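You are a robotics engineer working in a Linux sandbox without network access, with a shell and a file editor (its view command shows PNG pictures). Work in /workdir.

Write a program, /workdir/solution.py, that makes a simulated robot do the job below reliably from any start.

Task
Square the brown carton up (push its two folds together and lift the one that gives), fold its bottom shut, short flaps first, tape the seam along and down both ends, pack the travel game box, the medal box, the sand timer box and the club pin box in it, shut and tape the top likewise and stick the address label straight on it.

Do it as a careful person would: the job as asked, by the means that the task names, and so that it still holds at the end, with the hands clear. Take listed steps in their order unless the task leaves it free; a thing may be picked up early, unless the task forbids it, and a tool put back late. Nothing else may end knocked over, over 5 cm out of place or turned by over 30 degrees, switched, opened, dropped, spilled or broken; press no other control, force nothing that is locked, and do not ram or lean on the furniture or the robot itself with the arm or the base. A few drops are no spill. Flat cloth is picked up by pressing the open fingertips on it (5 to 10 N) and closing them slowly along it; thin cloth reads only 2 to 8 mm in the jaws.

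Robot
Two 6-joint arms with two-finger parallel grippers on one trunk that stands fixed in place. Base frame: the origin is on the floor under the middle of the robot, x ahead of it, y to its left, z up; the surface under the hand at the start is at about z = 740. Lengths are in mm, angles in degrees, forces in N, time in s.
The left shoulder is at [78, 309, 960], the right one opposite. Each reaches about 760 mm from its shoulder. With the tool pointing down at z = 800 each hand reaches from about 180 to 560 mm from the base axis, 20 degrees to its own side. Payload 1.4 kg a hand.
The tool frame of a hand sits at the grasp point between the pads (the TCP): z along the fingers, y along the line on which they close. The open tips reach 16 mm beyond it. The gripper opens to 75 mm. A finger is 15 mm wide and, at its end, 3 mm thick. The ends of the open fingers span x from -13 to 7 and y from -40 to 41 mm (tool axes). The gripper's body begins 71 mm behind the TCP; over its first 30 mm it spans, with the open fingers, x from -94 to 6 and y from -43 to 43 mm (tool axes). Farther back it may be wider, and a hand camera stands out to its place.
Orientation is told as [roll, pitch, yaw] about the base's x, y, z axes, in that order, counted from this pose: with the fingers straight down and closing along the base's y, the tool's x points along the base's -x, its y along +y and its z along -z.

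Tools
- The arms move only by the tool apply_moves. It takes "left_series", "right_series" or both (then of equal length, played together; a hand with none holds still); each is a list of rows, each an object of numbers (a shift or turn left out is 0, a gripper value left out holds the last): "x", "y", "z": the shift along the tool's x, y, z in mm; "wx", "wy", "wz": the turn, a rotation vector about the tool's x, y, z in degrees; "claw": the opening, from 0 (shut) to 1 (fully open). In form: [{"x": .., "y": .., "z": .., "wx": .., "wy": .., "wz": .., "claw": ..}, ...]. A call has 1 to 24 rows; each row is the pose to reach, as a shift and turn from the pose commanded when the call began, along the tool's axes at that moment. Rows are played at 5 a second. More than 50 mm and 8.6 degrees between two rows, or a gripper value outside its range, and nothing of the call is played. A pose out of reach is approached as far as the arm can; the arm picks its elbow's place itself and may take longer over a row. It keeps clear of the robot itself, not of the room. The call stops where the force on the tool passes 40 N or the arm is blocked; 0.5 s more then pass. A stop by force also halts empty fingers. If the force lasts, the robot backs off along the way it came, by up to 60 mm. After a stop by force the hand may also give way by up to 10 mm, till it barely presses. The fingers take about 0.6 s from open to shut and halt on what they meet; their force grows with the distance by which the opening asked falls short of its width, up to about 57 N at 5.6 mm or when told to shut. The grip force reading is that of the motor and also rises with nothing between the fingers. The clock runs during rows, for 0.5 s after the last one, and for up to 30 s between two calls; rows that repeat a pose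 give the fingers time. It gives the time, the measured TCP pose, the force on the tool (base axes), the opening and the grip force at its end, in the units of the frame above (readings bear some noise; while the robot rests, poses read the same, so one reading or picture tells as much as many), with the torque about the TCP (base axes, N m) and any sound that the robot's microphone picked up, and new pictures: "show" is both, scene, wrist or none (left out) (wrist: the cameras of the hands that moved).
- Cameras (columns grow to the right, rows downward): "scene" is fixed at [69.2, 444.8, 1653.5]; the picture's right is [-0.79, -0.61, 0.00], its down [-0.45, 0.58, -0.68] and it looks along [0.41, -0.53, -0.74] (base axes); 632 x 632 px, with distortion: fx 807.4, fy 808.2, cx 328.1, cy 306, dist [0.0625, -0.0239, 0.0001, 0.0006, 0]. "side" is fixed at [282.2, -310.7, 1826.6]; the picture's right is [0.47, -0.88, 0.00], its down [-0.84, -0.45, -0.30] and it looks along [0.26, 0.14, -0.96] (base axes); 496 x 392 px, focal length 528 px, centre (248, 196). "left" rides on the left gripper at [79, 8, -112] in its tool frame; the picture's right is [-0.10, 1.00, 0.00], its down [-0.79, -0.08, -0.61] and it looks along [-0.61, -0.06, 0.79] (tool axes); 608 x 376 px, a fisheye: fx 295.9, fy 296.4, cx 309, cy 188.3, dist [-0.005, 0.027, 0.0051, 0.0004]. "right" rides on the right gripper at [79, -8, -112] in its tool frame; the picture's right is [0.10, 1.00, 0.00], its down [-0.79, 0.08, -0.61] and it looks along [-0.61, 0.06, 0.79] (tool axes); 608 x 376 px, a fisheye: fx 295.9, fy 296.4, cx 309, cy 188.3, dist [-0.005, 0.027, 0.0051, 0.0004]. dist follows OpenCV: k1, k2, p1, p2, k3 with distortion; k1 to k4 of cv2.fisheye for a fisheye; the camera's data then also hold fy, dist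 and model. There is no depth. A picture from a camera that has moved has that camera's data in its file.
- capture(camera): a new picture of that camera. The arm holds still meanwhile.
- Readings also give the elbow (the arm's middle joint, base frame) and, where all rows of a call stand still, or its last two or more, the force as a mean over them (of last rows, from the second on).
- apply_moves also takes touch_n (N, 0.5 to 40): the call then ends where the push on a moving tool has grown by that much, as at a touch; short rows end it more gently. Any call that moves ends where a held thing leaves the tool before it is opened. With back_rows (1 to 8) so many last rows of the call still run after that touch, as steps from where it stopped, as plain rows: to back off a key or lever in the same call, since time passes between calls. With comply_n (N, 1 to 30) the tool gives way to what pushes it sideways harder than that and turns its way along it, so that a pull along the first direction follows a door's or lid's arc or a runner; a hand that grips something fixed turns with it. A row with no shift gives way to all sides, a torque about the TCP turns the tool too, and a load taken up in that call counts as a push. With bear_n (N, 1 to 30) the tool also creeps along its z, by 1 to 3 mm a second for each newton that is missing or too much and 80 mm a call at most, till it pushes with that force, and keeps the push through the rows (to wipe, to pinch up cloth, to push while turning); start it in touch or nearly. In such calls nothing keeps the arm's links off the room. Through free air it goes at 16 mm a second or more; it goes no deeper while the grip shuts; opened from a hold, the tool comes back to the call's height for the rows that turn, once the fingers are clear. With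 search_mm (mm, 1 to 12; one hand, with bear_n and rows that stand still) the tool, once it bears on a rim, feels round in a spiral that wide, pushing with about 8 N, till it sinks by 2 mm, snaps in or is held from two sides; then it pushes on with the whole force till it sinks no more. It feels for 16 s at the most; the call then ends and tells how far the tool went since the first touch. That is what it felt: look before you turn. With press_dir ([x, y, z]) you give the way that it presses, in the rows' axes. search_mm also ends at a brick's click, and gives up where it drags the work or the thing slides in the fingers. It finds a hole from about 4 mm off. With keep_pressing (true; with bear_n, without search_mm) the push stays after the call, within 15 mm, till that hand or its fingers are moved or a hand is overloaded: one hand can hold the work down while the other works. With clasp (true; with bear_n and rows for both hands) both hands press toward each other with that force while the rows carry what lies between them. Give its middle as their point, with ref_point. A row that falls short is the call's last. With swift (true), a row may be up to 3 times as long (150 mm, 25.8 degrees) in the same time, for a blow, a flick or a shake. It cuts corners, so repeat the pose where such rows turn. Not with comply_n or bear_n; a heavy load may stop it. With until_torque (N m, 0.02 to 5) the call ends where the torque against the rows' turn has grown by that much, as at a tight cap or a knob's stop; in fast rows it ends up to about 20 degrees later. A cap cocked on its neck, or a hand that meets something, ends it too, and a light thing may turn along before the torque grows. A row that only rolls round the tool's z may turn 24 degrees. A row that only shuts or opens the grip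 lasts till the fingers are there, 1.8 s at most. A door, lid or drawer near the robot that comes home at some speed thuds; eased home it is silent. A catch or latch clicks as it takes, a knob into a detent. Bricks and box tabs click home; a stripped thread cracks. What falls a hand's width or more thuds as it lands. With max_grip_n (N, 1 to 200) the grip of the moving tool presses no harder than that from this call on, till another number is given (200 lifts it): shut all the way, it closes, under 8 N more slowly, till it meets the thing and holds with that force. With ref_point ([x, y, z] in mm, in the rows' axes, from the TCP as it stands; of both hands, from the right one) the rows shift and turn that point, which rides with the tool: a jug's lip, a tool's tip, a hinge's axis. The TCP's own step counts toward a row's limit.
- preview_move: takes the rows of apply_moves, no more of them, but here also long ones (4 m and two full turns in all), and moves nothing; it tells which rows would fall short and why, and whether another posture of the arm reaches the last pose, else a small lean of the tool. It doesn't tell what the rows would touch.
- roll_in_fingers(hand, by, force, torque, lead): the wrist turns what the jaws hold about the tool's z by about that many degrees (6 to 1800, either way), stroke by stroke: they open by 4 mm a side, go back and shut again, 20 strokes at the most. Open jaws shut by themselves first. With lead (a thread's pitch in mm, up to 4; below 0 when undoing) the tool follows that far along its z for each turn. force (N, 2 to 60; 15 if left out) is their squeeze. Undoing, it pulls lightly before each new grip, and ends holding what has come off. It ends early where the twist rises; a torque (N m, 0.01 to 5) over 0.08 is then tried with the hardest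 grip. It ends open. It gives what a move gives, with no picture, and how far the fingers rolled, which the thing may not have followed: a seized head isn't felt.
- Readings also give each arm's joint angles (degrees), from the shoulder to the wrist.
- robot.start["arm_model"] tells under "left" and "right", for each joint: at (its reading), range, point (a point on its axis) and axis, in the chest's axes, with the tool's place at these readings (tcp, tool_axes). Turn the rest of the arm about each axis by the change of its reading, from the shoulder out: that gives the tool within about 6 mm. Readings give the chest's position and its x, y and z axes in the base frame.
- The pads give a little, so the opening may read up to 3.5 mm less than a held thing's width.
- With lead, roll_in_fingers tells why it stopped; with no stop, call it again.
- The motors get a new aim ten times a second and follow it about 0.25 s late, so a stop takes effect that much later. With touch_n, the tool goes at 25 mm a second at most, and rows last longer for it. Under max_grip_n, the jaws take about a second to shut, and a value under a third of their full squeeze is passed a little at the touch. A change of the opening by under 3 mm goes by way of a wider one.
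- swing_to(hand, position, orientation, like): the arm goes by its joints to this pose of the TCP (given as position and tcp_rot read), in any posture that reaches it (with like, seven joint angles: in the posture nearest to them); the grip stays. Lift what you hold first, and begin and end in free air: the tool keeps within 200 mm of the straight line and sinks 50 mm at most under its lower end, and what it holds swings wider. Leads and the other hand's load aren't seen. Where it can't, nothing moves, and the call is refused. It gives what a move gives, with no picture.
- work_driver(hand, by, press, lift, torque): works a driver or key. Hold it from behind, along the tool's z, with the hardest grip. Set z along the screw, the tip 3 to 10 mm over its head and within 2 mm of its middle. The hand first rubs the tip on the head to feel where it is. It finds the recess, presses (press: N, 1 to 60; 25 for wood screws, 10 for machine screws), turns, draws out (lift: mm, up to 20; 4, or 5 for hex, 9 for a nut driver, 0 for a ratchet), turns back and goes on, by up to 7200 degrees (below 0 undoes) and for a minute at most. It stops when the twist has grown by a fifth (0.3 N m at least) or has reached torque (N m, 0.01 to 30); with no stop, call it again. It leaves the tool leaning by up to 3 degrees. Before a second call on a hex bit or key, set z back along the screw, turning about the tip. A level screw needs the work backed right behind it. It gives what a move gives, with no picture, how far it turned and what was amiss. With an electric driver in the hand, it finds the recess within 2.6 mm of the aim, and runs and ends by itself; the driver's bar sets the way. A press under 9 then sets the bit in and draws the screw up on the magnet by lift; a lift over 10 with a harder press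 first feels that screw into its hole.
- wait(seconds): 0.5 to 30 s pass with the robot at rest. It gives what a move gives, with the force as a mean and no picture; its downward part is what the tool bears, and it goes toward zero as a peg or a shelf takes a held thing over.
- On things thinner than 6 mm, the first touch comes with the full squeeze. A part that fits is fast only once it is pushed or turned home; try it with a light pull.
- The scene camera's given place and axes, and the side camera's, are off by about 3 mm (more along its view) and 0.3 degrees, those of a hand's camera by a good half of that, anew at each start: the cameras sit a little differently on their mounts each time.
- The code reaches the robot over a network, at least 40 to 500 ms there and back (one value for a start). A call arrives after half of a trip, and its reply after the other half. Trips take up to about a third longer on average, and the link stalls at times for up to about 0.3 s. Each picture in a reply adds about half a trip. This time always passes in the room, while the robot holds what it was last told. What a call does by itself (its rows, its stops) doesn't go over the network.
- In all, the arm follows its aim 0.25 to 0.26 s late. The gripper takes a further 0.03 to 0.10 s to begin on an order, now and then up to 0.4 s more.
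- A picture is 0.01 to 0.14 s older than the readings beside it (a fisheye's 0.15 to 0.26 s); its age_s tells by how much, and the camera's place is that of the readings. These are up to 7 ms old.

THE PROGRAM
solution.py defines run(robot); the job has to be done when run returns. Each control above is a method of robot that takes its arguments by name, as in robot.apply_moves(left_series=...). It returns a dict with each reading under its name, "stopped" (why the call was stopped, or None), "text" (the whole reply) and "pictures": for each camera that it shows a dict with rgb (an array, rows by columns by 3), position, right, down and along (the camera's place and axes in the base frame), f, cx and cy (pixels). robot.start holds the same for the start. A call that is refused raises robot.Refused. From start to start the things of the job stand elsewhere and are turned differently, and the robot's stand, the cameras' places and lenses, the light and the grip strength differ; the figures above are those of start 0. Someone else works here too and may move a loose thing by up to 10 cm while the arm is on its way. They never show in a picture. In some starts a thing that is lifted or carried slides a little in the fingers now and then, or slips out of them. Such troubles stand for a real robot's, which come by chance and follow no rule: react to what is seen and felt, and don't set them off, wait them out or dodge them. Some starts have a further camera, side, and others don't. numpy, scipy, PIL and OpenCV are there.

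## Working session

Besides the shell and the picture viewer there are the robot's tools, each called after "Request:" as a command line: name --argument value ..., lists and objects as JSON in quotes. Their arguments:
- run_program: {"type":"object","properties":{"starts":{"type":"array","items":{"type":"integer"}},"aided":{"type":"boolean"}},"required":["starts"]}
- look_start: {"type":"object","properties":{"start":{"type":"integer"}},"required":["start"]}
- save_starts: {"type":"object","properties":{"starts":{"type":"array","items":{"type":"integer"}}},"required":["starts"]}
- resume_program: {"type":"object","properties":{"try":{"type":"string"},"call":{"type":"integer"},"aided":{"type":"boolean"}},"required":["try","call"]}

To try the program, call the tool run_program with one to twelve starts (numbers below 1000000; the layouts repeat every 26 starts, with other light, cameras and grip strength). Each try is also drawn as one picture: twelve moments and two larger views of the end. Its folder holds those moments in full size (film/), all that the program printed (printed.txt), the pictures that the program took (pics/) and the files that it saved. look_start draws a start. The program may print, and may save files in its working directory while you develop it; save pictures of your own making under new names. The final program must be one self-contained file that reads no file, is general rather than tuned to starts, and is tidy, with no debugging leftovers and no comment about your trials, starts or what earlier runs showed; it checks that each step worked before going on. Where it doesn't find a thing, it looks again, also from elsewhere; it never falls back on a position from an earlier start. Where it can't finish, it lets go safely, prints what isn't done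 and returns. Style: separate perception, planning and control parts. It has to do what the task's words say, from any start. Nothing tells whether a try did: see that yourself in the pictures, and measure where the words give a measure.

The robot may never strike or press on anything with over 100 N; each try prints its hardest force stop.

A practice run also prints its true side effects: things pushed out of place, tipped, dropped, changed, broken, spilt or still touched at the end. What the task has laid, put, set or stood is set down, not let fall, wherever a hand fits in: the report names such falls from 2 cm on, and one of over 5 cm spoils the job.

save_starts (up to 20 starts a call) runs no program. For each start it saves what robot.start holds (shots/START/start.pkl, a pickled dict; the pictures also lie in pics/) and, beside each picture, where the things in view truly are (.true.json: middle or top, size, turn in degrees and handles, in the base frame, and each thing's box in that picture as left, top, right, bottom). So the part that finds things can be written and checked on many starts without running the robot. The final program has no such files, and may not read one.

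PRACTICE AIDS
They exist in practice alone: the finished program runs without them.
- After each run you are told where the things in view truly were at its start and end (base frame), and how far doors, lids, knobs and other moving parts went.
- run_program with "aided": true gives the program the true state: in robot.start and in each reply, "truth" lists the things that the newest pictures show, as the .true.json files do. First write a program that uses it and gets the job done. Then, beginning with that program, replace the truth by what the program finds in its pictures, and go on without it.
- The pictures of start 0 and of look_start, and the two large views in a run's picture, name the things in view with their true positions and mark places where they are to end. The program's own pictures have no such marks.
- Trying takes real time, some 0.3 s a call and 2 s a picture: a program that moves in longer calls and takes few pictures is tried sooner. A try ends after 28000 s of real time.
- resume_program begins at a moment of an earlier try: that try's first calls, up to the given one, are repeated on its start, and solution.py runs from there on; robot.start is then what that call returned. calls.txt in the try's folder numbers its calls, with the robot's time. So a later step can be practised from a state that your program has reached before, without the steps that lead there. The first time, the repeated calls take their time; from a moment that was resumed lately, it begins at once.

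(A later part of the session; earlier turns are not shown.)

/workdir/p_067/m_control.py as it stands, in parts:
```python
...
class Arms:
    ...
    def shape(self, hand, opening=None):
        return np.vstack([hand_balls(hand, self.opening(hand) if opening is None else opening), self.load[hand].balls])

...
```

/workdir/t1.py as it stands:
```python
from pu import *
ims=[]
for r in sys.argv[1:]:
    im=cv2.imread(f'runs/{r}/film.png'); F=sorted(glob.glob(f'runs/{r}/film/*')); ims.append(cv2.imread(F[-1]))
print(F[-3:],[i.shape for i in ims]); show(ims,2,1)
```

Request:
run_program --starts '[208,209,210,211]' --aided false

```text
start 208: the program ran to its end; ended at 1395 s after 924 calls; force stops 0; side effects: none; picture: runs/068_start208/film.png
truly, at the start (base frame, mm): brown carton middle [536.0, -223.0, 742.0], turned -92.0 degrees; travel game box middle [557.0, 184.0, 757.0], turned -33.0 degrees; brown carton inside top [491.0, -222.0, 818.0], turned -92.0 degrees; medal box middle [729.0, -43.0, 753.0], turned 168.0 degrees; sand timer box middle [401.0, 115.0, 757.0], turned 119.0 degrees; club pin box middle [562.0, 51.0, 752.0], turned 130.0 degrees; address label middle [676.0, 70.0, 815.0], turned -90.0 degrees; brown carton left bottom flap middle [452.0, -186.0, 748.0], turned to 0.0 degrees (shut 90.0, open 0.0); brown carton front bottom flap middle [447.0, -221.0, 742.0], turned to 0.0 degrees (shut 90.0, open 0.0); brown carton left wall middle [537.0, -188.0, 748.0], turned to 2.0 degrees (shut 90.0, open 0.0); brown carton back bottom flap middle [442.0, -370.0, 751.0], turned to 0.0 degrees (shut 90.0, open 0.0); brown carton right bottom flap middle [445.0, -406.0, 744.0], turned to -0.0 degrees (shut 90.0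, open 0.0); brown carton back wall middle [531.0, -373.0, 751.0], turned to 178.0 degrees (shut 90.0, open 0.0); brown carton left top flap middle [622.0, -191.0, 748.0], turned to 0.0 degrees (shut 90.0, open 0.0); brown carton front top flap middle [624.0, -226.0, 742.0], turned to 0.0 degrees (shut 90.0, open 0.0); brown carton back top flap middle [620.0, -376.0, 751.0], turned to 0.0 degrees (shut 90.0, open 0.0)
truly, at the end (base frame, mm): brown carton middle [483.0, -160.0, 792.0], turned -47.0 degrees; club pin box middle [403.0, -238.0, 793.0], turned -48.0 degrees; address label middle [408.0, -243.0, 845.0], turned -134.0 degrees; brown carton back top flap middle [403.0, -243.0, 843.0], turned to 90.2 degrees (shut 90.0, open 0.0); brown carton back wall middle [375.0, -269.0, 792.0], turned to 92.6 degrees (shut 90.0, open 0.0); brown carton left top flap middle [380.0, -159.0, 836.0], turned to 95.0 degrees (shut 90.0, open 0.0); brown carton right top flap middle [479.0, -270.0, 835.0], turned to 95.5 degrees (shut 90.0, open 0.0); brown carton front top flap middle [455.0, -186.0, 843.0], turned to 90.4 degrees (shut 90.0, open 0.0); brown carton left wall middle [353.0, -133.0, 792.0], turned to 87.4 degrees (shut 90.0, open 0.0); brown carton back bottom flap middle [403.0, -243.0, 742.0], turned to 90.0 degrees (shut 90.0, open 0.0); brown carton right wall middle [506.0, -296.0, 792.0], turned to 87.4 degrees (shut 90.0, open 0.0); brown carton left bottom flap middle [380.0, -160.0, 745.0], turned to 89.7 degrees (shut 90.0, open 0.0); brown carton right bottom flap middle [478.0, -269.0, 745.0], turned to 89.7 degrees (shut 90.0, open 0.0)
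truly, parts that move: brown carton left bottom flap turns from 90 (shut) to 0 (open) degrees: 0 at the start, 0 to 164.2 on the way, 89.7 at the end; brown carton front bottom flap turns from 90 (shut) to 0 (open) degrees: 0 at the start, -0.7 to 90.5 on the way, 90 at the end; brown carton left wall turns from 90 (shut) to 0 (open) degrees: 2 at the start, 2 to 135 on the way, 87.4 at the end; brown carton back bottom flap turns from 90 (shut) to 0 (open) degrees: 0 at the start, -0.1 to 90.5 on the way, 90 at the end; brown carton right bottom flap turns from 90 (shut) to 0 (open) degrees: -0 at the start, -0 to 163.3 on the way, 89.7 at the end; brown carton back wall turns from 90 (shut) to 0 (open) degrees: 178 at the start, 45 to 178 on the way, 92.6 at the end; brown carton left top flap turns from 90 (shut) to 0 (open) degrees: 0 at the start, 0 to 162.6 on the way, 95 at the end; brown carton front top flap turns from 90 (shut) to 0 (open) degrees: 0 at the start, 0 to 90.4 on the way, 90.4 at the end
   0 s: find the things
  47 s: square the carton up
 195 s: stand it bottom up
 224 s: fold the short flaps of the bottom
 356 s: fold the long flaps of the bottom
 452 s: tape the bottom
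 586 s: put the tape gun down
 603 s: turn it over
 675 s: pack the travel game box
 772 s: pack the medal box
 833 s: pack the sand timer box
 893 s: pack the club pin box
 956 s: fold the short flaps of the top
1095 s: fold the long flaps of the top
1157 s: tape the top
1273 s: put the tape gun down
1289 s: put the tape gun back
1314 s: take the label
1336 s: lay the label on the lid
1353 s: press the label on
1386 s: take the hands clear
The carton is packed, taped and labelled.

start 209: the program ran to its end; ended at 1432 s after 889 calls; force stops 0; side effects: none; picture: runs/068_start209/film.png
truly, at the start (base frame, mm): brown carton middle [360.0, -188.0, 742.0], turned -89.0 degrees; travel game box middle [500.0, 101.0, 757.0], turned -171.0 degrees; brown carton inside top [316.0, -189.0, 818.0], turned -89.0 degrees; medal box middle [473.0, 218.0, 753.0], turned -105.0 degrees; sand timer box middle [291.0, 223.0, 757.0], turned 99.0 degrees; club pin box middle [322.0, 82.0, 752.0], turned -174.0 degrees; address label middle [611.0, 100.0, 815.0], turned -88.0 degrees; brown carton left bottom flap middle [275.0, -155.0, 748.0], turned to 0.0 degrees (shut 90.0, open 0.0); brown carton left wall middle [360.0, -153.0, 748.0], turned to 2.0 degrees (shut 90.0, open 0.0); brown carton front bottom flap middle [272.0, -190.0, 742.0], turned to 0.0 degrees (shut 90.0, open 0.0); brown carton left top flap middle [445.0, -151.0, 748.0], turned to 0.0 degrees (shut 90.0, open 0.0); brown carton front top flap middle [449.0, -186.0, 742.0], turned to 0.0 degrees (shut 90.0, open 0.0); brown carton back bottom flap middle [275.0, -340.0, 751.0], turned to 0.0 degrees (shut 90.0, open 0.0); brown carton back wall middle [364.0, -338.0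, 751.0], turned to 178.0 degrees (shut 90.0, open 0.0); brown carton back top flap middle [453.0, -335.0, 751.0], turned to 0.0 degrees (shut 90.0, open 0.0); brown carton right bottom flap middle [280.0, -375.0, 744.0], turned to -0.0 degrees (shut 90.0, open 0.0)
truly, at the end (base frame, mm): brown carton middle [462.0, -165.0, 792.0], turned -47.0 degrees; medal box middle [441.0, -192.0, 794.0], turned 135.0 degrees; address label middle [376.0, -249.0, 845.0], turned -136.0 degrees; brown carton back top flap middle [380.0, -247.0, 843.0], turned to 90.0 degrees (shut 90.0, open 0.0); brown carton back wall middle [352.0, -273.0, 792.0], turned to 91.7 degrees (shut 90.0, open 0.0); brown carton left top flap middle [357.0, -164.0, 835.0], turned to 96.0 degrees (shut 90.0, open 0.0); brown carton right top flap middle [456.0, -273.0, 839.0], turned to 89.9 degrees (shut 90.0, open 0.0); brown carton front top flap middle [434.0, -191.0, 843.0], turned to 90.2 degrees (shut 90.0, open 0.0); brown carton left wall middle [330.0, -137.0, 792.0], turned to 88.3 degrees (shut 90.0, open 0.0); brown carton back bottom flap middle [380.0, -247.0, 742.0], turned to 90.0 degrees (shut 90.0, open 0.0); brown carton right wall middle [483.0, -301.0, 792.0], turned to 88.3 degrees (shut 90.0, open 0.0); brown carton left bottom flap middle [357.0, -164.0, 745.0], turned to 89.7 degrees (shut 90.0, open 0.0); brown carton right bottom flap middle [456.0, -273.0, 745.0], turned to 89.7 degrees (shut 90.0, open 0.0)
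truly, parts that move: brown carton left bottom flap turns from 90 (shut) to 0 (open) degrees: 0 at the start, 0 to 163.5 on the way, 89.7 at the end; brown carton left wall turns from 90 (shut) to 0 (open) degrees: 2 at the start, 2 to 135 on the way, 88.3 at the end; brown carton front bottom flap turns from 90 (shut) to 0 (open) degrees: 0 at the start, -0.4 to 90.5 on the way, 90 at the end; brown carton left top flap turns from 90 (shut) to 0 (open) degrees: 0 at the start, 0 to 161 on the way, 96 at the end; brown carton front top flap turns from 90 (shut) to 0 (open) degrees: 0 at the start, -0.7 to 90.3 on the way, 90.2 at the end; brown carton back bottom flap turns from 90 (shut) to 0 (open) degrees: 0 at the start, -0.1 to 90.5 on the way, 90 at the end; brown carton back wall turns from 90 (shut) to 0 (open) degrees: 178 at the start, 45 to 178 on the way, 91.7 at the end; brown carton back top flap turns from 90 (shut) to 0 (open) degrees: 0 at the start, -0.6 to 90.3 on the way, 90 at the end
   0 s: find the things
  50 s: square the carton up
    starting afresh: the travel game box has moved
 190 s: stand it bottom up
 221 s: fold the short flaps of the bottom
 366 s: fold the long flaps of the bottom
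 467 s: tape the bottom
 607 s: put the tape gun down
 626 s: turn it over
 703 s: pack the travel game box
 810 s: pack the medal box
 875 s: pack the sand timer box
 941 s: pack the club pin box
 977 s: fold the short flaps of the top
1125 s: fold the long flaps of the top
1187 s: tape the top
1307 s: put the tape gun down
1324 s: put the tape gun back
1350 s: take the label
1371 s: lay the label on the lid
1389 s: press the label on
1423 s: take the hands clear
The carton is packed, taped and labelled.

start 210: the program ran to its end; ended at 1512 s after 965 calls; force stops 0; side effects: none; picture: runs/068_start210/film.png
truly, at the start (base frame, mm): brown carton middle [382.0, -167.0, 742.0], turned -88.0 degrees; travel game box middle [379.0, 27.0, 757.0], turned -18.0 degrees; brown carton inside top [337.0, -169.0, 818.0], turned -88.0 degrees; medal box middle [262.0, 83.0, 753.0], turned -108.0 degrees; sand timer box middle [281.0, 183.0, 757.0], turned 102.0 degrees; club pin box middle [408.0, 209.0, 752.0], turned 37.0 degrees; address label middle [557.0, 58.0, 815.0], turned -67.0 degrees; brown carton left bottom flap middle [295.0, -135.0, 748.0], turned to 0.0 degrees (shut 90.0, open 0.0); brown carton front bottom flap middle [293.0, -170.0, 742.0], turned to 0.0 degrees (shut 90.0, open 0.0); brown carton left wall middle [380.0, -132.0, 748.0], turned to 2.0 degrees (shut 90.0, open 0.0); brown carton back bottom flap middle [298.0, -320.0, 751.0], turned to 0.0 degrees (shut 90.0, open 0.0); brown carton left top flap middle [465.0, -129.0, 748.0], turned to 0.0 degrees (shut 90.0, open 0.0); brown carton front top flap middle [470.0, -164.0, 742.0], turned to 0.0 degrees (shut 90.0, open 0.0); brown carton back wall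 middle [387.0, -317.0, 751.0], turned to 178.0 degrees (shut 90.0, open 0.0); label feeder middle [590.0, 72.0, 777.0], turned -67.0 degrees; brown carton back top flap middle [476.0, -313.0, 751.0], turned to 0.0 degrees (shut 90.0, open 0.0)
truly, at the end (base frame, mm): brown carton middle [468.0, -157.0, 792.0], turned -46.0 degrees; travel game box middle [438.0, -192.0, 764.0], turned 134.0 degrees; sand timer box middle [398.0, -235.0, 764.0], turned -46.0 degrees; club pin box middle [404.0, -225.0, 793.0], turned -45.0 degrees; address label middle [393.0, -238.0, 846.0], turned -129.0 degrees; brown carton back top flap middle [390.0, -242.0, 843.0], turned to 90.1 degrees (shut 90.0, open 0.0); brown carton back wall middle [363.0, -269.0, 792.0], turned to 92.5 degrees (shut 90.0, open 0.0); brown carton left top flap middle [365.0, -159.0, 835.0], turned to 96.2 degrees (shut 90.0, open 0.0); brown carton right top flap middle [466.0, -267.0, 837.0], turned to 93.5 degrees (shut 90.0, open 0.0); brown carton front top flap middle [441.0, -184.0, 843.0], turned to 90.4 degrees (shut 90.0, open 0.0); brown carton left wall middle [337.0, -133.0, 792.0], turned to 87.5 degrees (shut 90.0, open 0.0); brown carton right wall middle [493.0, -293.0, 792.0], turned to 87.5 degrees (shut 90.0, open 0.0); brown carton left bottom flap middle [365.0, -159.0, 745.0], turned to 89.7 degrees (shut 90.0, open 0.0); brown carton right bottom flap middle [466.0, -267.0, 745.0], turned to 89.7 degrees (shut 90.0, open 0.0); red tape gun middle [441.0, -529.0, 769.0], turned 6.0 degrees; brown carton front bottom flap middle [441.0, -184.0, 742.0], turned to 90.0 degrees (shut 90.0, open 0.0)
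truly, parts that move: brown carton left bottom flap turns from 90 (shut) to 0 (open) degrees: 0 at the start, 0 to 163.5 on the way, 89.7 at the end; brown carton front bottom flap turns from 90 (shut) to 0 (open) degrees: 0 at the start, -1.1 to 90.4 on the way, 90 at the end; brown carton left wall turns from 90 (shut) to 0 (open) degrees: 2 at the start, 2 to 135 on the way, 87.5 at the end; brown carton back bottom flap turns from 90 (shut) to 0 (open) degrees: 0 at the start, 0 to 90.5 on the way, 90 at the end; brown carton left top flap turns from 90 (shut) to 0 (open) degrees: 0 at the start, 0 to 162 on the way, 96.2 at the end; brown carton front top flap turns from 90 (shut) to 0 (open) degrees: 0 at the start, -0.5 to 90.5 on the way, 90.4 at the end; brown carton back wall turns from 90 (shut) to 0 (open) degrees: 178 at the start, 45 to 178 on the way, 92.5 at the end; brown carton back top flap turns from 90 (shut) to 0 (open) degrees: 0 at the start, -1 to 90.4 on the way, 90.1 at the end
   0 s: find the things
  49 s: square the carton up
 223 s: stand it bottom up
 255 s: fold the short flaps of the bottom
 390 s: fold the long flaps of the bottom
 486 s: tape the bottom
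 622 s: put the tape gun down
 640 s: turn it over
 712 s: pack the travel game box
 814 s: pack the medal box
    starting afresh: the medal box has moved
    starting afresh: the medal box has moved
 926 s: pack the sand timer box
 995 s: pack the club pin box
1060 s: fold the short flaps of the top
1200 s: fold the long flaps of the top
1264 s: tape the top
1378 s: put the tape gun down
1394 s: put the tape gun back
1418 s: take the label
1443 s: lay the label on the lid
1469 s: press the label on
1507 s: take the hands clear
The carton is packed, taped and labelled.

start 211: the program ran to its end; ended at 1465 s after 993 calls; force stops 0; side effects: none; picture: runs/068_start211/film.png
truly, at the start (base frame, mm): brown carton middle [455.0, -114.0, 742.0], turned -91.0 degrees; travel game box middle [476.0, 76.0, 757.0], turned 94.0 degrees; brown carton inside top [411.0, -113.0, 818.0], turned -91.0 degrees; medal box middle [374.0, 46.0, 753.0], turned -87.0 degrees; sand timer box middle [500.0, 250.0, 757.0], turned -27.0 degrees; club pin box middle [374.0, 148.0, 752.0], turned -85.0 degrees; address label middle [574.0, 48.0, 815.0], turned -64.0 degrees; brown carton front bottom flap middle [367.0, -113.0, 742.0], turned to 0.0 degrees (shut 90.0, open 0.0); brown carton left bottom flap middle [371.0, -78.0, 748.0], turned to 0.0 degrees (shut 90.0, open 0.0); brown carton back bottom flap middle [363.0, -262.0, 751.0], turned to 0.0 degrees (shut 90.0, open 0.0); brown carton left wall middle [456.0, -79.0, 748.0], turned to 2.0 degrees (shut 90.0, open 0.0); brown carton right bottom flap middle [366.0, -298.0, 744.0], turned to -0.0 degrees (shut 90.0, open 0.0); brown carton back wall middle [452.0, -264.0, 751.0], turned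 to 178.0 degrees (shut 90.0, open 0.0); brown carton right wall middle [451.0, -300.0, 744.0], turned to 2.0 degrees (shut 90.0, open 0.0); brown carton left top flap middle [541.0, -81.0, 748.0], turned to 0.0 degrees (shut 90.0, open 0.0); brown carton front top flap middle [544.0, -116.0, 742.0], turned to 0.0 degrees (shut 90.0, open 0.0)
truly, at the end (base frame, mm): brown carton middle [466.0, -172.0, 792.0], turned -47.0 degrees; travel game box middle [439.0, -209.0, 764.0], turned -45.0 degrees; brown carton inside top [410.0, -224.0, 748.0], turned -47.0 degrees; medal box middle [446.0, -197.0, 794.0], turned 138.0 degrees; sand timer box middle [384.0, -245.0, 764.0], turned 134.0 degrees; club pin box middle [384.0, -249.0, 793.0], turned 134.0 degrees; address label middle [388.0, -260.0, 845.0], turned -136.0 degrees; brown carton back top flap middle [385.0, -254.0, 843.0], turned to 89.5 degrees (shut 90.0, open 0.0); brown carton back wall middle [357.0, -280.0, 792.0], turned to 91.7 degrees (shut 90.0, open 0.0); brown carton left top flap middle [362.0, -172.0, 836.0], turned to 95.2 degrees (shut 90.0, open 0.0); brown carton right top flap middle [462.0, -280.0, 839.0], turned to 89.7 degrees (shut 90.0, open 0.0); brown carton front top flap middle [438.0, -198.0, 843.0], turned to 89.6 degrees (shut 90.0, open 0.0); brown carton left wall middle [335.0, -145.0, 792.0], turned to 88.3 degrees (shut 90.0, open 0.0); brown carton back bottom flap middle [385.0, -254.0, 742.0], turned to 90.0 degrees (shut 90.0, open 0.0); brown carton right wall middle [489.0, -307.0, 792.0], turned to 88.3 degrees (shut 90.0, open 0.0); brown carton left bottom flap middle [362.0, -172.0, 745.0], turned to 89.7 degrees (shut 90.0, open 0.0)
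truly, parts that move: brown carton front bottom flap turns from 90 (shut) to 0 (open) degrees: 0 at the start, -1.1 to 90.5 on the way, 90 at the end; brown carton left bottom flap turns from 90 (shut) to 0 (open) degrees: 0 at the start, 0 to 163 on the way, 89.7 at the end; brown carton back bottom flap turns from 90 (shut) to 0 (open) degrees: 0 at the start, -0.1 to 90.6 on the way, 90 at the end; brown carton left wall turns from 90 (shut) to 0 (open) degrees: 2 at the start, 2 to 135 on the way, 88.3 at the end; brown carton right bottom flap turns from 90 (shut) to 0 (open) degrees: -0 at the start, -0 to 163.4 on the way, 89.7 at the end; brown carton back wall turns from 90 (shut) to 0 (open) degrees: 178 at the start, 45 to 178 on the way, 91.7 at the end; brown carton right wall turns from 90 (shut) to 0 (open) degrees: 2 at the start, 2 to 135 on the way, 88.3 at the end; brown carton left top flap turns from 90 (shut) to 0 (open) degrees: 0 at the start, 0 to 160.4 on the way, 95.2 at the end
   0 s: find the things
  47 s: square the carton up
 269 s: stand it bottom up
 298 s: fold the short flaps of the bottom
 430 s: fold the long flaps of the bottom
 525 s: tape the bottom
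 664 s: put the tape gun down
 681 s: turn it over
 758 s: pack the travel game box
 849 s: pack the medal box
 910 s: pack the sand timer box
 978 s: pack the club pin box
1036 s: fold the short flaps of the top
1168 s: fold the long flaps of the top
1231 s: tape the top
1343 s: put the tape gun down
1359 s: put the tape gun back
1382 s: take the label
1407 s: lay the label on the lid
1423 s: press the label on
1456 s: take the hands clear
The carton is packed, taped and labelled.
```

```bash
cd /workdir && cp solution.py solution_068.py && python3 t1.py 068_start208 068_start209 068_start210 068_start211 && ls runs/068_start210 runs/068_start210/film
```

```text
['runs/068_start211/film/09_1341s.png', 'runs/068_start211/film/10_1407s.png', 'runs/068_start211/film/11_1465s.png'] [(400, 640, 3), (400, 640, 3), (400, 640, 3), (400, 640, 3)]
runs/068_start210:
calls.txt
film
film.png
pics
printed.txt
solution.py

runs/068_start210/film:
00_0s.png
01_241s.png
02_507s.png
03_747s.png
04_882s.png
05_995s.png
06_1074s.png
07_1209s.png
08_1291s.png
09_1401s.png
10_1443s.png
11_1512s.png
```

View /workdir/view/a.jpg

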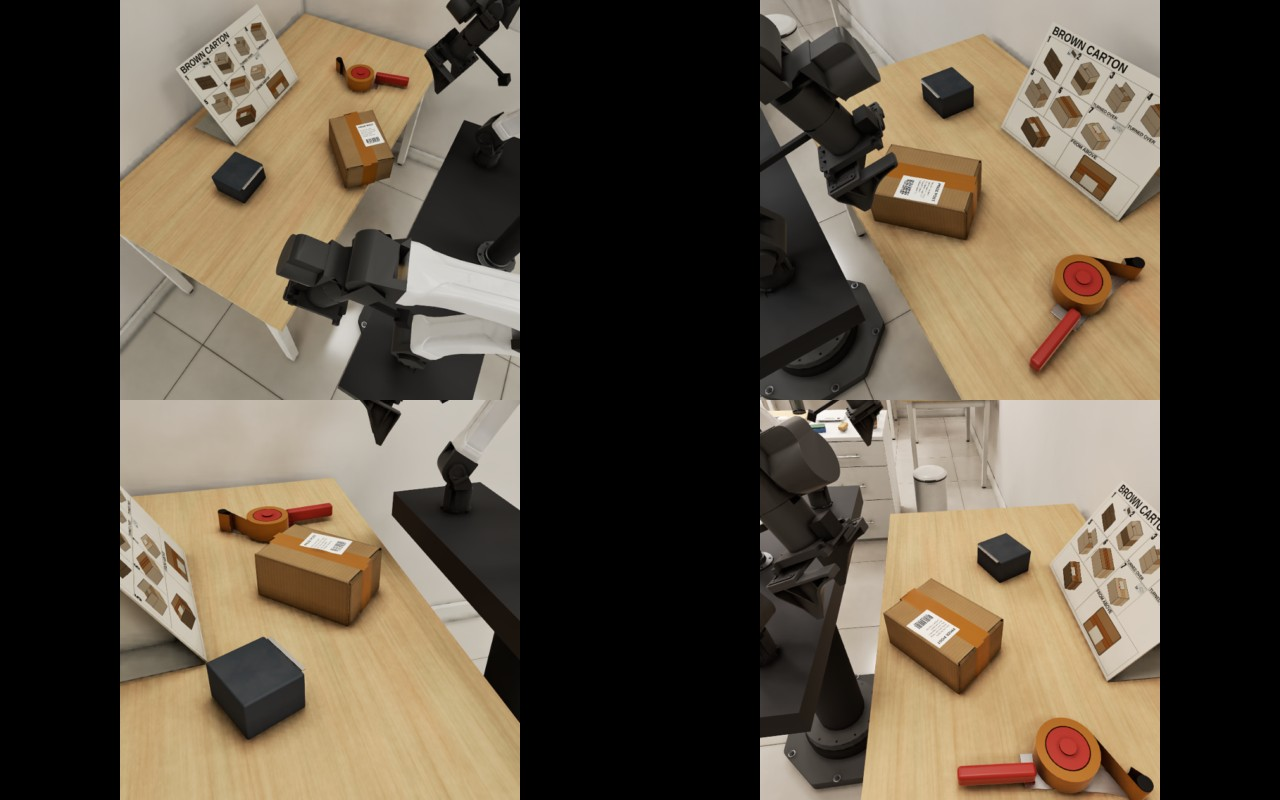

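View /workdir/runs/068_start210/film.png

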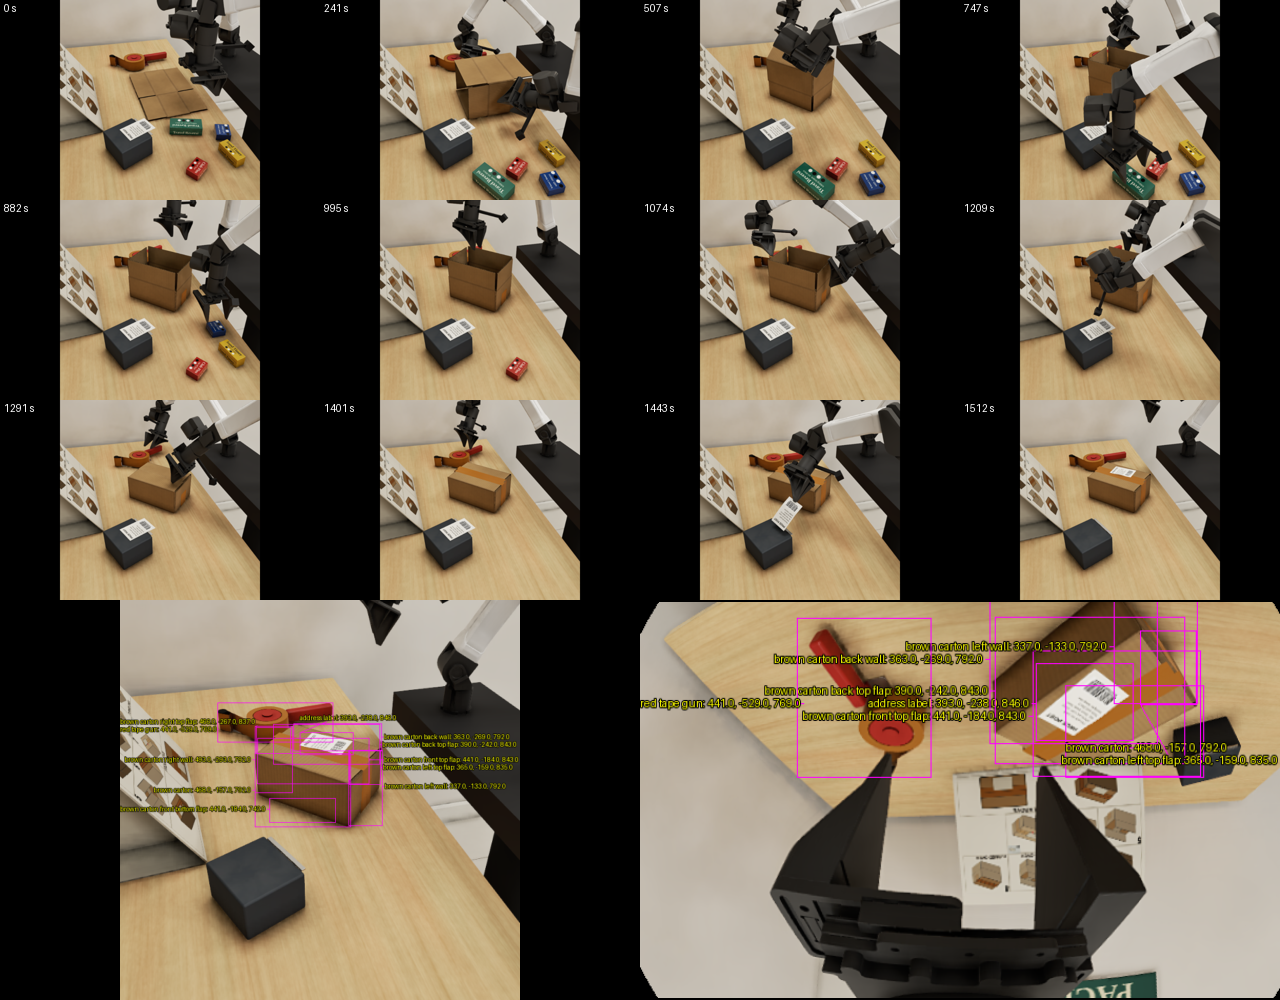

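```bash
cd /workdir && grep -n "label" p/y_*.py | head -80; tail -70 runs/068_start210/calls.txt | cut -c1-220; ls runs/068_start210/pics | tail -30
```

```text
12:        self.labelling = None
414:    def take_label(self):
415:        """Take the label from the feeder by its free end."""
420:        label = self.things[LABEL]
421:        error, sight = self.seen_by("left", LABEL)[:3, 3] - label.centre, unit(label.centre - apply(arms.tool("left"), EYE))
423:        arms.settle({"left": plan.take(label.T, 28).off(rise * Z)})
424:        arms.move({"left": plan.take(label.T).off(rise * Z)}, step=8, rest=2)
426:        arms.move({"left": [plan.take(shifted(label.T, up * Z), back) for up, back in ((20, 4), (45, 24), (75, 35))]}, step=6)
427:        grasp = inv(label.T) @ plan.take(label.T).T
428:        in_hand, views = label.changed(T=arms.tool("left") @ inv(plan.straight_grasp)), arms.look("scene", "right")
429:        #D log("   label in hand", shows_label(in_hand, views), shows_label(label, views), truth_of(LABEL))
430:        if shows_label(label, views) > max(0.5, shows_label(in_hand, views)):
432:            raise Trouble("the label is still on the feeder")
433:        self.labelling, self.held["left"] = plan, Held(LABEL, grasp, 0.0)
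434:        arms.load["left"] = Load(placed(inv(grasp), body(label) + [0, 0, -8, 0]))
436:    def lay_label(self):
437:        """Lay the label's far end on the lid, press it there, and let go of the free end."""
438:        arms, plan = self.arms, self.labelling
448:    def press_label(self):
449:        """Dab the label down all over, and see that it lies straight on the lid."""
450:        arms, plan, carton = self.arms, self.labelling, self.carton
461:        label = locate([Label(shifted(plan.goal(self.carton), 0.5 * Z))], arms.look("scene", "right"))
462:        #D log("   label", label and (label.centre, label.yaw), truth_of(LABEL), plan.goal(carton)[:3, 3], carton.yaw)
463:        if label is None or abs(wrap(label.yaw - self.carton.yaw, 180)) > 10:
464:            raise Trouble("the label does not lie straight on the lid")
522:                ("put the tape gun back", self.return_gun), ("take the label", self.take_label),
523:                ("lay the label on the lid", self.lay_label), ("press the label on", self.press_label),
538:    print("The carton is packed, taped and labelled.")
896 1391.8 s apply_moves
897 1393.2 s apply_moves
898 1394.4 s apply_moves
899 1399.9 s apply_moves
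900 1400.9 s apply_moves
901 1401.0 s capture
902 1401.2 s capture
903 1402.4 s apply_moves
904 1403.2 s apply_moves
905 1404.0 s apply_moves
906 1405.6 s apply_moves
907 1406.8 s apply_moves
908 1408.2 s apply_moves
909 1409.9 s apply_moves
910 1410.0 s capture
911 1410.9 s apply_moves
912 1411.7 s apply_moves
913 1412.5 s apply_moves
914 1414.3 s apply_moves
915 1415.2 s apply_moves
916 1416.6 s apply_moves
917 1417.8 s apply_moves
918 1417.9 s capture
919 1418.1 s capture
920 1423.1 s apply_moves
921 1427.0 s apply_moves
922 1431.7 s apply_moves
923 1431.8 s capture
924 1432.0 s capture
925 1432.2 s capture
926 1432.7 s capture
927 1433.6 s apply_moves
928 1434.5 s apply_moves
929 1435.4 s apply_moves
930 1436.2 s apply_moves
931 1438.0 s apply_moves
932 1439.4 s apply_moves
933 1443.2 s apply_moves
934 1443.4 s capture
935 1443.5 s capture
936 1447.5 s apply_moves
937 1450.5 s apply_moves
938 1457.1 s apply_moves
939 1459.4 s apply_moves
940 1459.5 s capture
941 1459.7 s capture
942 1459.8 s capture
943 1461.5 s apply_moves
944 1462.3 s apply_moves
945 1464.7 s apply_moves
946 1467.5 s apply_moves
947 1468.9 s apply_moves
948 1471.2 s apply_moves
949 1472.8 s apply_moves
950 1474.2 s apply_moves
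951 1477.2 s apply_moves
952 1480.4 s apply_moves
953 1483.7 s apply_moves
954 1486.7 s apply_moves
955 1490.1 s apply_moves
956 1494.3 s apply_moves
957 1497.8 s apply_moves
958 1502.4 s apply_moves
959 1507.0 s apply_moves
960 1507.1 s capture
961 1507.3 s capture
962 1507.9 s capture
963 1508.1 s capture
964 1509.4 s apply_moves
965 1512.0 s apply_moves
954_scene.json
954_scene.png
955_right.json
955_right.png
959_scene.json
959_scene.png
960_left.json
960_left.png
961_right.json
961_right.png
962_left.json
962_left.png
970_scene.json
970_scene.png
971_right.json
971_right.png
976_scene.json
976_scene.png
977_right.json
977_right.png
978_left.json
978_left.png
996_scene.json
996_scene.png
997_right.json
997_right.png
998_scene.json
998_scene.png
999_right.json
999_right.png
```

```bash
cd /workdir && sed -n 410,470p p/y_*.py; grep -n "class Labelling" -A75 p/*.py | cut -d- -f3- | head -110
```

```text
                return
            self.shift(GUN, homing(gun, home, self.boxes(GUN)))
        raise Trouble("the tape gun does not get back to its place")

    def take_label(self):
        """Take the label from the feeder by its free end."""
        self.bring(self.place)
        arms, plan = self.arms, Labelling(self.things[LABEL], self.carton, self.boxes(LABEL, CARTON))
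        self.watch(self.things[LABEL].centre, ["right"])
        self.approach(LABEL, {"left": plan.take(self.things[LABEL].T, 45)}, {"left": plan.OPENING}, cameras=HANDS)
        label = self.things[LABEL]
        error, sight = self.seen_by("left", LABEL)[:3, 3] - label.centre, unit(label.centre - apply(arms.tool("left"), EYE))
        rise = (error - sight * (error @ sight))[2]          # seen from the side, its distance is unsure
        arms.settle({"left": plan.take(label.T, 28).off(rise * Z)})
        arms.move({"left": plan.take(label.T).off(rise * Z)}, step=8, rest=2)
        arms.grip("left", 0)
        arms.move({"left": [plan.take(shifted(label.T, up * Z), back) for up, back in ((20, 4), (45, 24), (75, 35))]}, step=6)
        grasp = inv(label.T) @ plan.take(label.T).T
        in_hand, views = label.changed(T=arms.tool("left") @ inv(plan.straight_grasp)), arms.look("scene", "right")
        #D log("   label in hand", shows_label(in_hand, views), shows_label(label, views), truth_of(LABEL))
        if shows_label(label, views) > max(0.5, shows_label(in_hand, views)):
            self.lost.add(LABEL)
            raise Trouble("the label is still on the feeder")
        self.labelling, self.held["left"] = plan, Held(LABEL, grasp, 0.0)
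        arms.load["left"] = Load(placed(inv(grasp), body(label) + [0, 0, -8, 0]))

    def lay_label(self):
        """Lay the label's far end on the lid, press it there, and let go of the free end."""
        arms, plan = self.arms, self.labelling
        self.approach(CARTON, {"right": plan.press(self.carton, 30, 0, 55), "left": plan.lay(self.carton, 70)}, dict.fromkeys(HANDS, 0))
        carton = self.carton
        arms.settle({"left": plan.lay(carton, 48, -6), "right": plan.press(carton, 30, 0, 55)})
        arms.move({"left": [plan.lay(carton, 33, -6), plan.lay(carton, 8)]}, step=6, rest=1)
        self.dab(plan, carton, 30, 0, lift=False)
        arms.grip("left", 9)
        arms.load["left"] = Load()
        del self.held["left"]

    def press_label(self):
        """Dab the label down all over, and see that it lies straight on the lid."""
        arms, plan, carton = self.arms, self.labelling, self.carton
        if arms.aim["right"].force.any():
            arms.move({"left": plan.lay(carton, 10, 35)}, step=5)
            arms.move({"left": plan.lay(carton, 60, 80)}, step=15)
            arms.move({"right": [plan.press(carton, 30, 0), plan.press(carton, 30, 0, 12)]}, step=8)
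        else:
            self.place_hands({"right": plan.press(carton, 30, 0, 30)}, {"right": 0})
        for along, across in ((12, 0), (-12, 0), (-36, 0), (-36, 18), (-36, -18), (38, -18), (38, 18)):
            self.dab(plan, carton, along, across)
        self.watch(lid_point(carton, 0, 0), ["right"])
        self.observe(CARTON, cameras=("scene", "right"))
        label = locate([Label(shifted(plan.goal(self.carton), 0.5 * Z))], arms.look("scene", "right"))
        #D log("   label", label and (label.centre, label.yaw), truth_of(LABEL), plan.goal(carton)[:3, 3], carton.yaw)
        if label is None or abs(wrap(label.yaw - self.carton.yaw, 180)) > 10:
            raise Trouble("the label does not lie straight on the lid")

    def dab(self, plan, carton, along, across, lift=True):
        way = [(12, 0), (0, 0), (0, 5), (0, 5), (0, 5), (0, 0), (12, 0)]
        self.arms.move({"right": [plan.press(carton, along, across, *stage) for stage in way[:None if lift else 5]]}, step=10)

    def finish(self):
p/f_placing.py:192:class Labelling:
    """The left hand takes the label by its free end and lays it on the near flap; the right one presses it on."""

    BITE, OPENING, ACROSS = 16.0, 22.0, -40.0

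    def __init__(self, label, carton, boxes):
        options = grid(range(-40, 41, 10), range(15, 36, 5), (-1, 1))
        about = boxes + carton.boxes()
        stages = [(self.take(label.T, back, options), about) for back in (0, 45)]
        stages += [(self.take(shifted(label.T, 60 * Z), 30, options), about), (self.lay(carton, 8, style=options), about)]
        choice = choose("left", stages, np.abs(options[0]) / 2 + np.abs(options[1] - 20), self.OPENING, needed=2)
        self.style = [option[choice.index] for option in options]
        self.straight_grasp = self.take(pose(), steeper=-self.style[1]).T      # lifted, the label lies along the fingers
        R = ORIENTATIONS[slant(ORIENTATIONS, -Z) < 51]
        stages = [(self.press(carton, along, 0, up, R=R), about) for along, up in ((30, 0), (30, 40))]
        self.R = R[choose("right", stages, np.abs(slant(R, -Z) - 20) / 3, other_arm=choice.arm[3:]).index]

    def take(self, T, back=0.0, style=None, steeper=0.0):
        """The aim at which the fingers have the free end of a label at T between them, or are back from there."""
        swing, pitch, flip = style or self.style
        R = axes(mix(level(swing), -Z, pitch), y=np.multiply.outer(flip, Z))
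        R = T[:3, :3] @ rotation(steeper * Y) @ R
        return reach(apply(T, [self.BITE - Label.HALF[0] - back, 0, 0]), R)

    def goal(self, carton):
        return pose(lid_point(carton, 0, self.ACROSS), carton.T[:3, :3])

    def lay(self, carton, up, back=0.0, style=None):
        return self.take(shifted(self.goal(carton), up * Z), back, style, steeper=15)

    def press(self, carton, along, across, up=0.0, force=0.0, R=None):
        return touch(apply(self.goal(carton), [along, across, up]), self.R if R is None else R, -Z, force)


# =============================================================================
# PLANNING: where to work
# =============================================================================
def zone(carton, left, right, near, far, height=200.0):
    """A box on the table that reaches this far from the carton's middle."""
    middle = pose([(right - left) / 2, (far - near) / 2, 0])
    return Box(on_table(*carton.centre[:2], TABLE, carton.yaw) @ middle, vec((left + right) / 2, (near + far) / 2, height))


def room_between(zones, boxes):
    """How far some zones are from the things that stand on the table."""
    x, y = grid(np.linspace(-1, 1, 17), np.linspace(-1, 1, 13))
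    points = np.vstack([apply(T, np.column_stack([x, y, 0 * x]) * half + 15 * Z) for T, half, _ in zones])
    return room_to_boxes(np.column_stack([points, 0 * points[:, 0]]), [box for box in boxes if box is not TABLE_TOP])


def work_zone(place):
    return zone(place, 165, 175, 128, 128)


def work_place(carton, label, table, boxes):
    """The standing carton at a place where all the work on it is in reach."""
    x, y, yaw = grid(range(385, 481, 10), range(-280, -159, 15), (-55, -50, -46))
    standing = carton.skewed(90).rolled()
    for i in np.argsort(np.hypot(1.3 * (x - 405), y + 220) + 3 * np.abs(yaw + 50)):
        place = standing.at(x[i], y[i], yaw[i])
        if x[i] > table.edge + 88 and room_between([zone(place, 120, 120, 115, 115)], boxes) > 5:
            upright = place.folded(WALLS, 90, LOWER).resting()
            try:
                Labelling(label, upright.folded(WALLS, 90), boxes)
                for stage in (place, upright):
                    Folding(stage.folded(SHORT, 90), LONG, boxes)
                    Folding(stage, SHORT, boxes)
                return place
            except Trouble:
                continue
    raise Trouble("there is no room to work")


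def turning_place(place, table, boxes):
    """The standing carton close to the work place, where the hands can roll it in any of its ways."""
    dx, dy, yaw = grid(range(-15, 61, 15), range(-30, 76, 15), (-85, -90, -95))
```

```bash
cd /workdir && python3 - <<'E'
import cv2,numpy as np
d='runs/068_start210/pics/'
n=['959_scene','960_left','962_left','970_scene','971_right','976_scene','977_right','978_left','997_right','999_right']
ims=[]
for k in n:
    im=cv2.imread(d+k+'.png'); h,w=im.shape[:2]
    im=cv2.resize(im,(int(w*376/h),376)); c=np.zeros((376,608,3),np.uint8); c[:,:min(608,im.shape[1])]=im[:,:608]
    cv2.putText(c,k,(5,20),0,0.7,(0,255,255),2); ims.append(c)
while len(ims)%3: ims.append(np.zeros_like(ims[0]))
cv2.imwrite('view/b.jpg',np.vstack([np.hstack(ims[i:i+3]) for i in range(0,len(ims),3)]))
E
```

```text
(no output)
```

View /workdir/view/b.jpg

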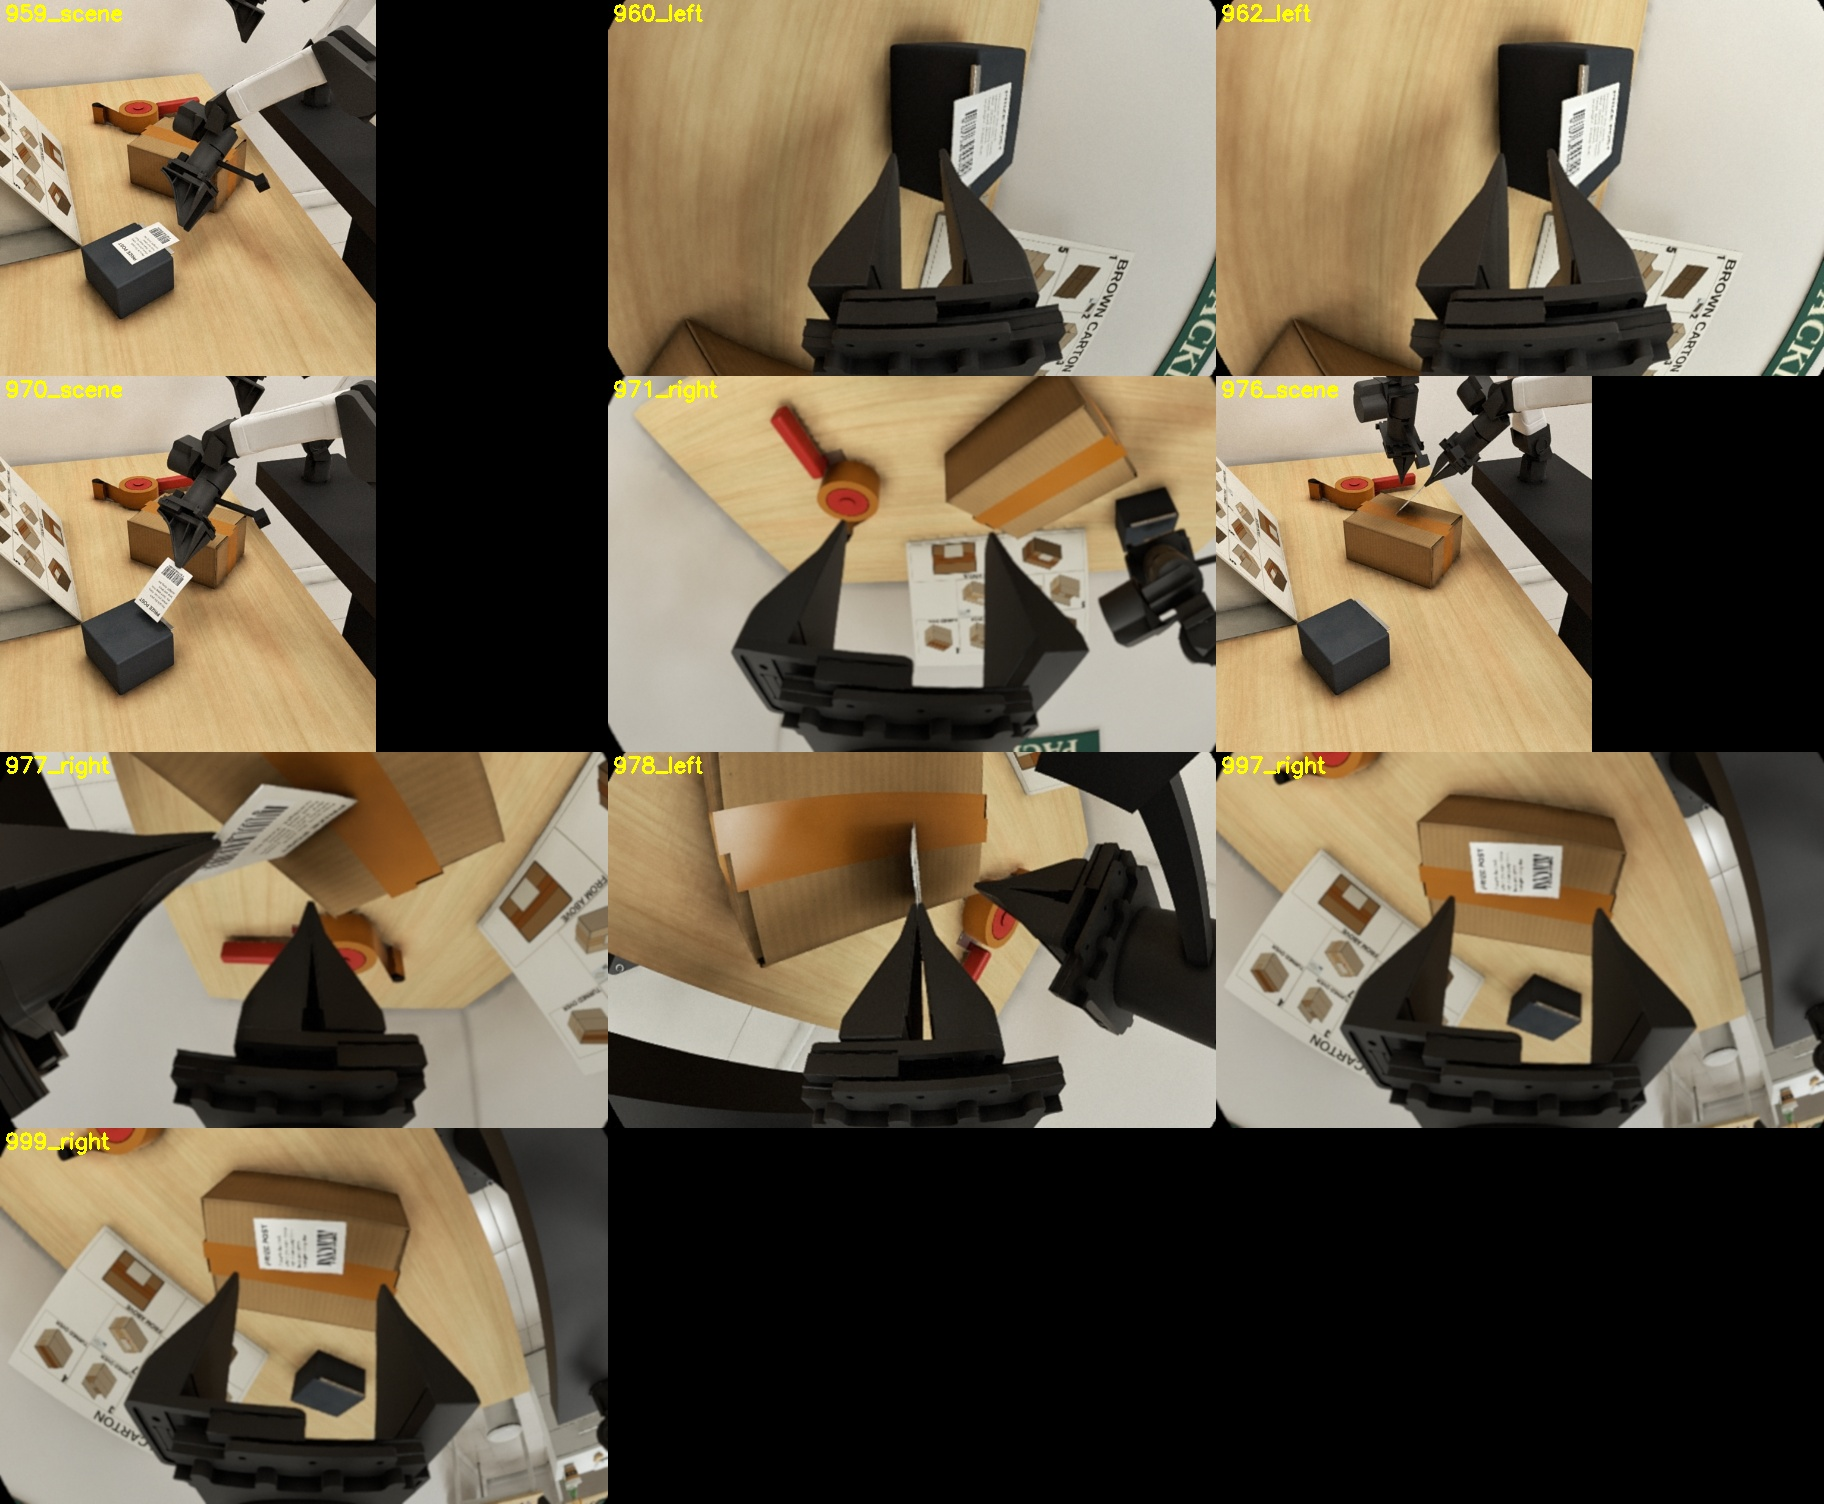

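```bash
cd /workdir && grep -h "   label " runs/06[4-7]_*/log.txt | grep -v "in hand" | cut -c1-260; grep -n "^class Label" -A40 p/b_*.py | cut -d- -f2- | head -60; grep -n "^def \|^class " p/c_*.py
```

```text
[973]    label (array([ 367.8, -244.2,  848.5]), -51.39855171948415) [] [ 374.  -247.3  848. ] -49.12765057233856
[947]    label (array([ 386.9, -248.8,  848.7]), -47.55202160940927) [] [ 381.9 -247.3  848. ] -47.83743967646102
[1032]    label (array([ 379. , -251.2,  848.2]), -48.64725735915028) [] [ 375.  -261.5  848. ] -46.60061450837813
[1080]    label (array([ 376.3, -256.5,  848.2]), -47.942693045950165) [] [ 379.1 -253.   848. ] -48.34433164858544
[979]    label (array([ 391.1, -248. ,  848.3]), -48.730092239180685) [] [ 383. -254.  848.] -47.61747226532657
[909]    label (array([ 382.6, -250.2,  847.7]), -46.84278045627435) [] [ 379.  -251.4  848. ] -46.466890286515536
[948]    label (array([ 384.9, -243.2,  847.8]), -48.04856793648185) [] [ 381.6 -244.1  848. ] -48.09400076372258
232:class Label(Thing):
    """The address label; x runs along its length, away from its free end."""

    HALF, HEIGHT = vec(48, 32, 0.2), 75.0

    def spread(self, loose=()):
        return {**super().spread(), "z": 1.5}

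    def parts(self):
        return [Box(pose(), self.HALF)]

    def feeder(self):
        """The feeder that the label lies on."""
        return Box(self.T @ pose([33, 0, -self.HEIGHT / 2 - 0.5]), vec(61, 60, self.HEIGHT / 2))

    def obstacles(self):
        return [self.feeder(), Box(self.T @ pose(-3 * Z), self.HALF + 3)]


CELL = 5.0
MAP_X, MAP_Y = np.arange(150, 900, CELL), np.arange(-850, 500, CELL)


class Table(namedtuple("Table", "edge bare walls")):
    """The x of the front edge, a map of the top (true where nothing unknown is), and boxes round what stands there."""

    def holds(self, points):
        """Whether the table is bare under each set of points."""
        i = np.clip((points[..., 0] - MAP_X[0]) / CELL, 0, len(MAP_X) - 1).astype(int)
        j = np.clip((points[..., 1] - MAP_Y[0]) / CELL, 0, len(MAP_Y) - 1).astype(int)
        return (self.bare[i, j] & (points[..., 0] > self.edge)).all(-1)


19:class Calibration:
61:class View:
201:def box_outline(box, eye, step):
225:def hidden(boxes, eye, points):
239:def outline(thing, view, screens=(), pitch=7.0):
253:def paint(thing):
272:def scores(thing, views, shifts, slack, screens=()):
284:def sweep(thing, views, reach, step, turns, screens=()):
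294:def best_of(options, views, slack, screens=()):
298:def edge_equations(thing, keys, view, radius, screens):
321:def refine(things, spreads, views, radii, screens=(), calibrate=False):
361:def support(thing, views, screens=(), parts=None):
374:def align(hand, things, views):
396:def map_points(height):
401:def colour_map(views, colour, height, screens=()):
413:def peaks(chart, size, count):
420:def tint(thing, views, screens=()):
431:def evidence(thing, views, screens, least):
438:def confirmed(guesses, views, reach, turns, screens=()):
452:def find_flat_carton(views):
459:def find_gun(views, screens=(), floors=()):
470:def find_label(views, screens=()):
480:def find_item(name, views, screens=(), floors=()):
491:def find(name, views, screens=(), floors=()):
501:def shows_label(label, views):
508:def tape_share(carton, views, alongs, downs):
520:def rescan(carton, loose, views, screens):
534:def candidates(guesses, views, screens, loose):
548:def locate(guesses, views, screens=(), loose=None):
575:def learn_from(things, spreads, views, screens=()):
586:def locate_close(thing, views, screens):
601:def locate_held(thing, tool, views):
627:def find_table(views, screens):
644:def calibrate(views):
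```

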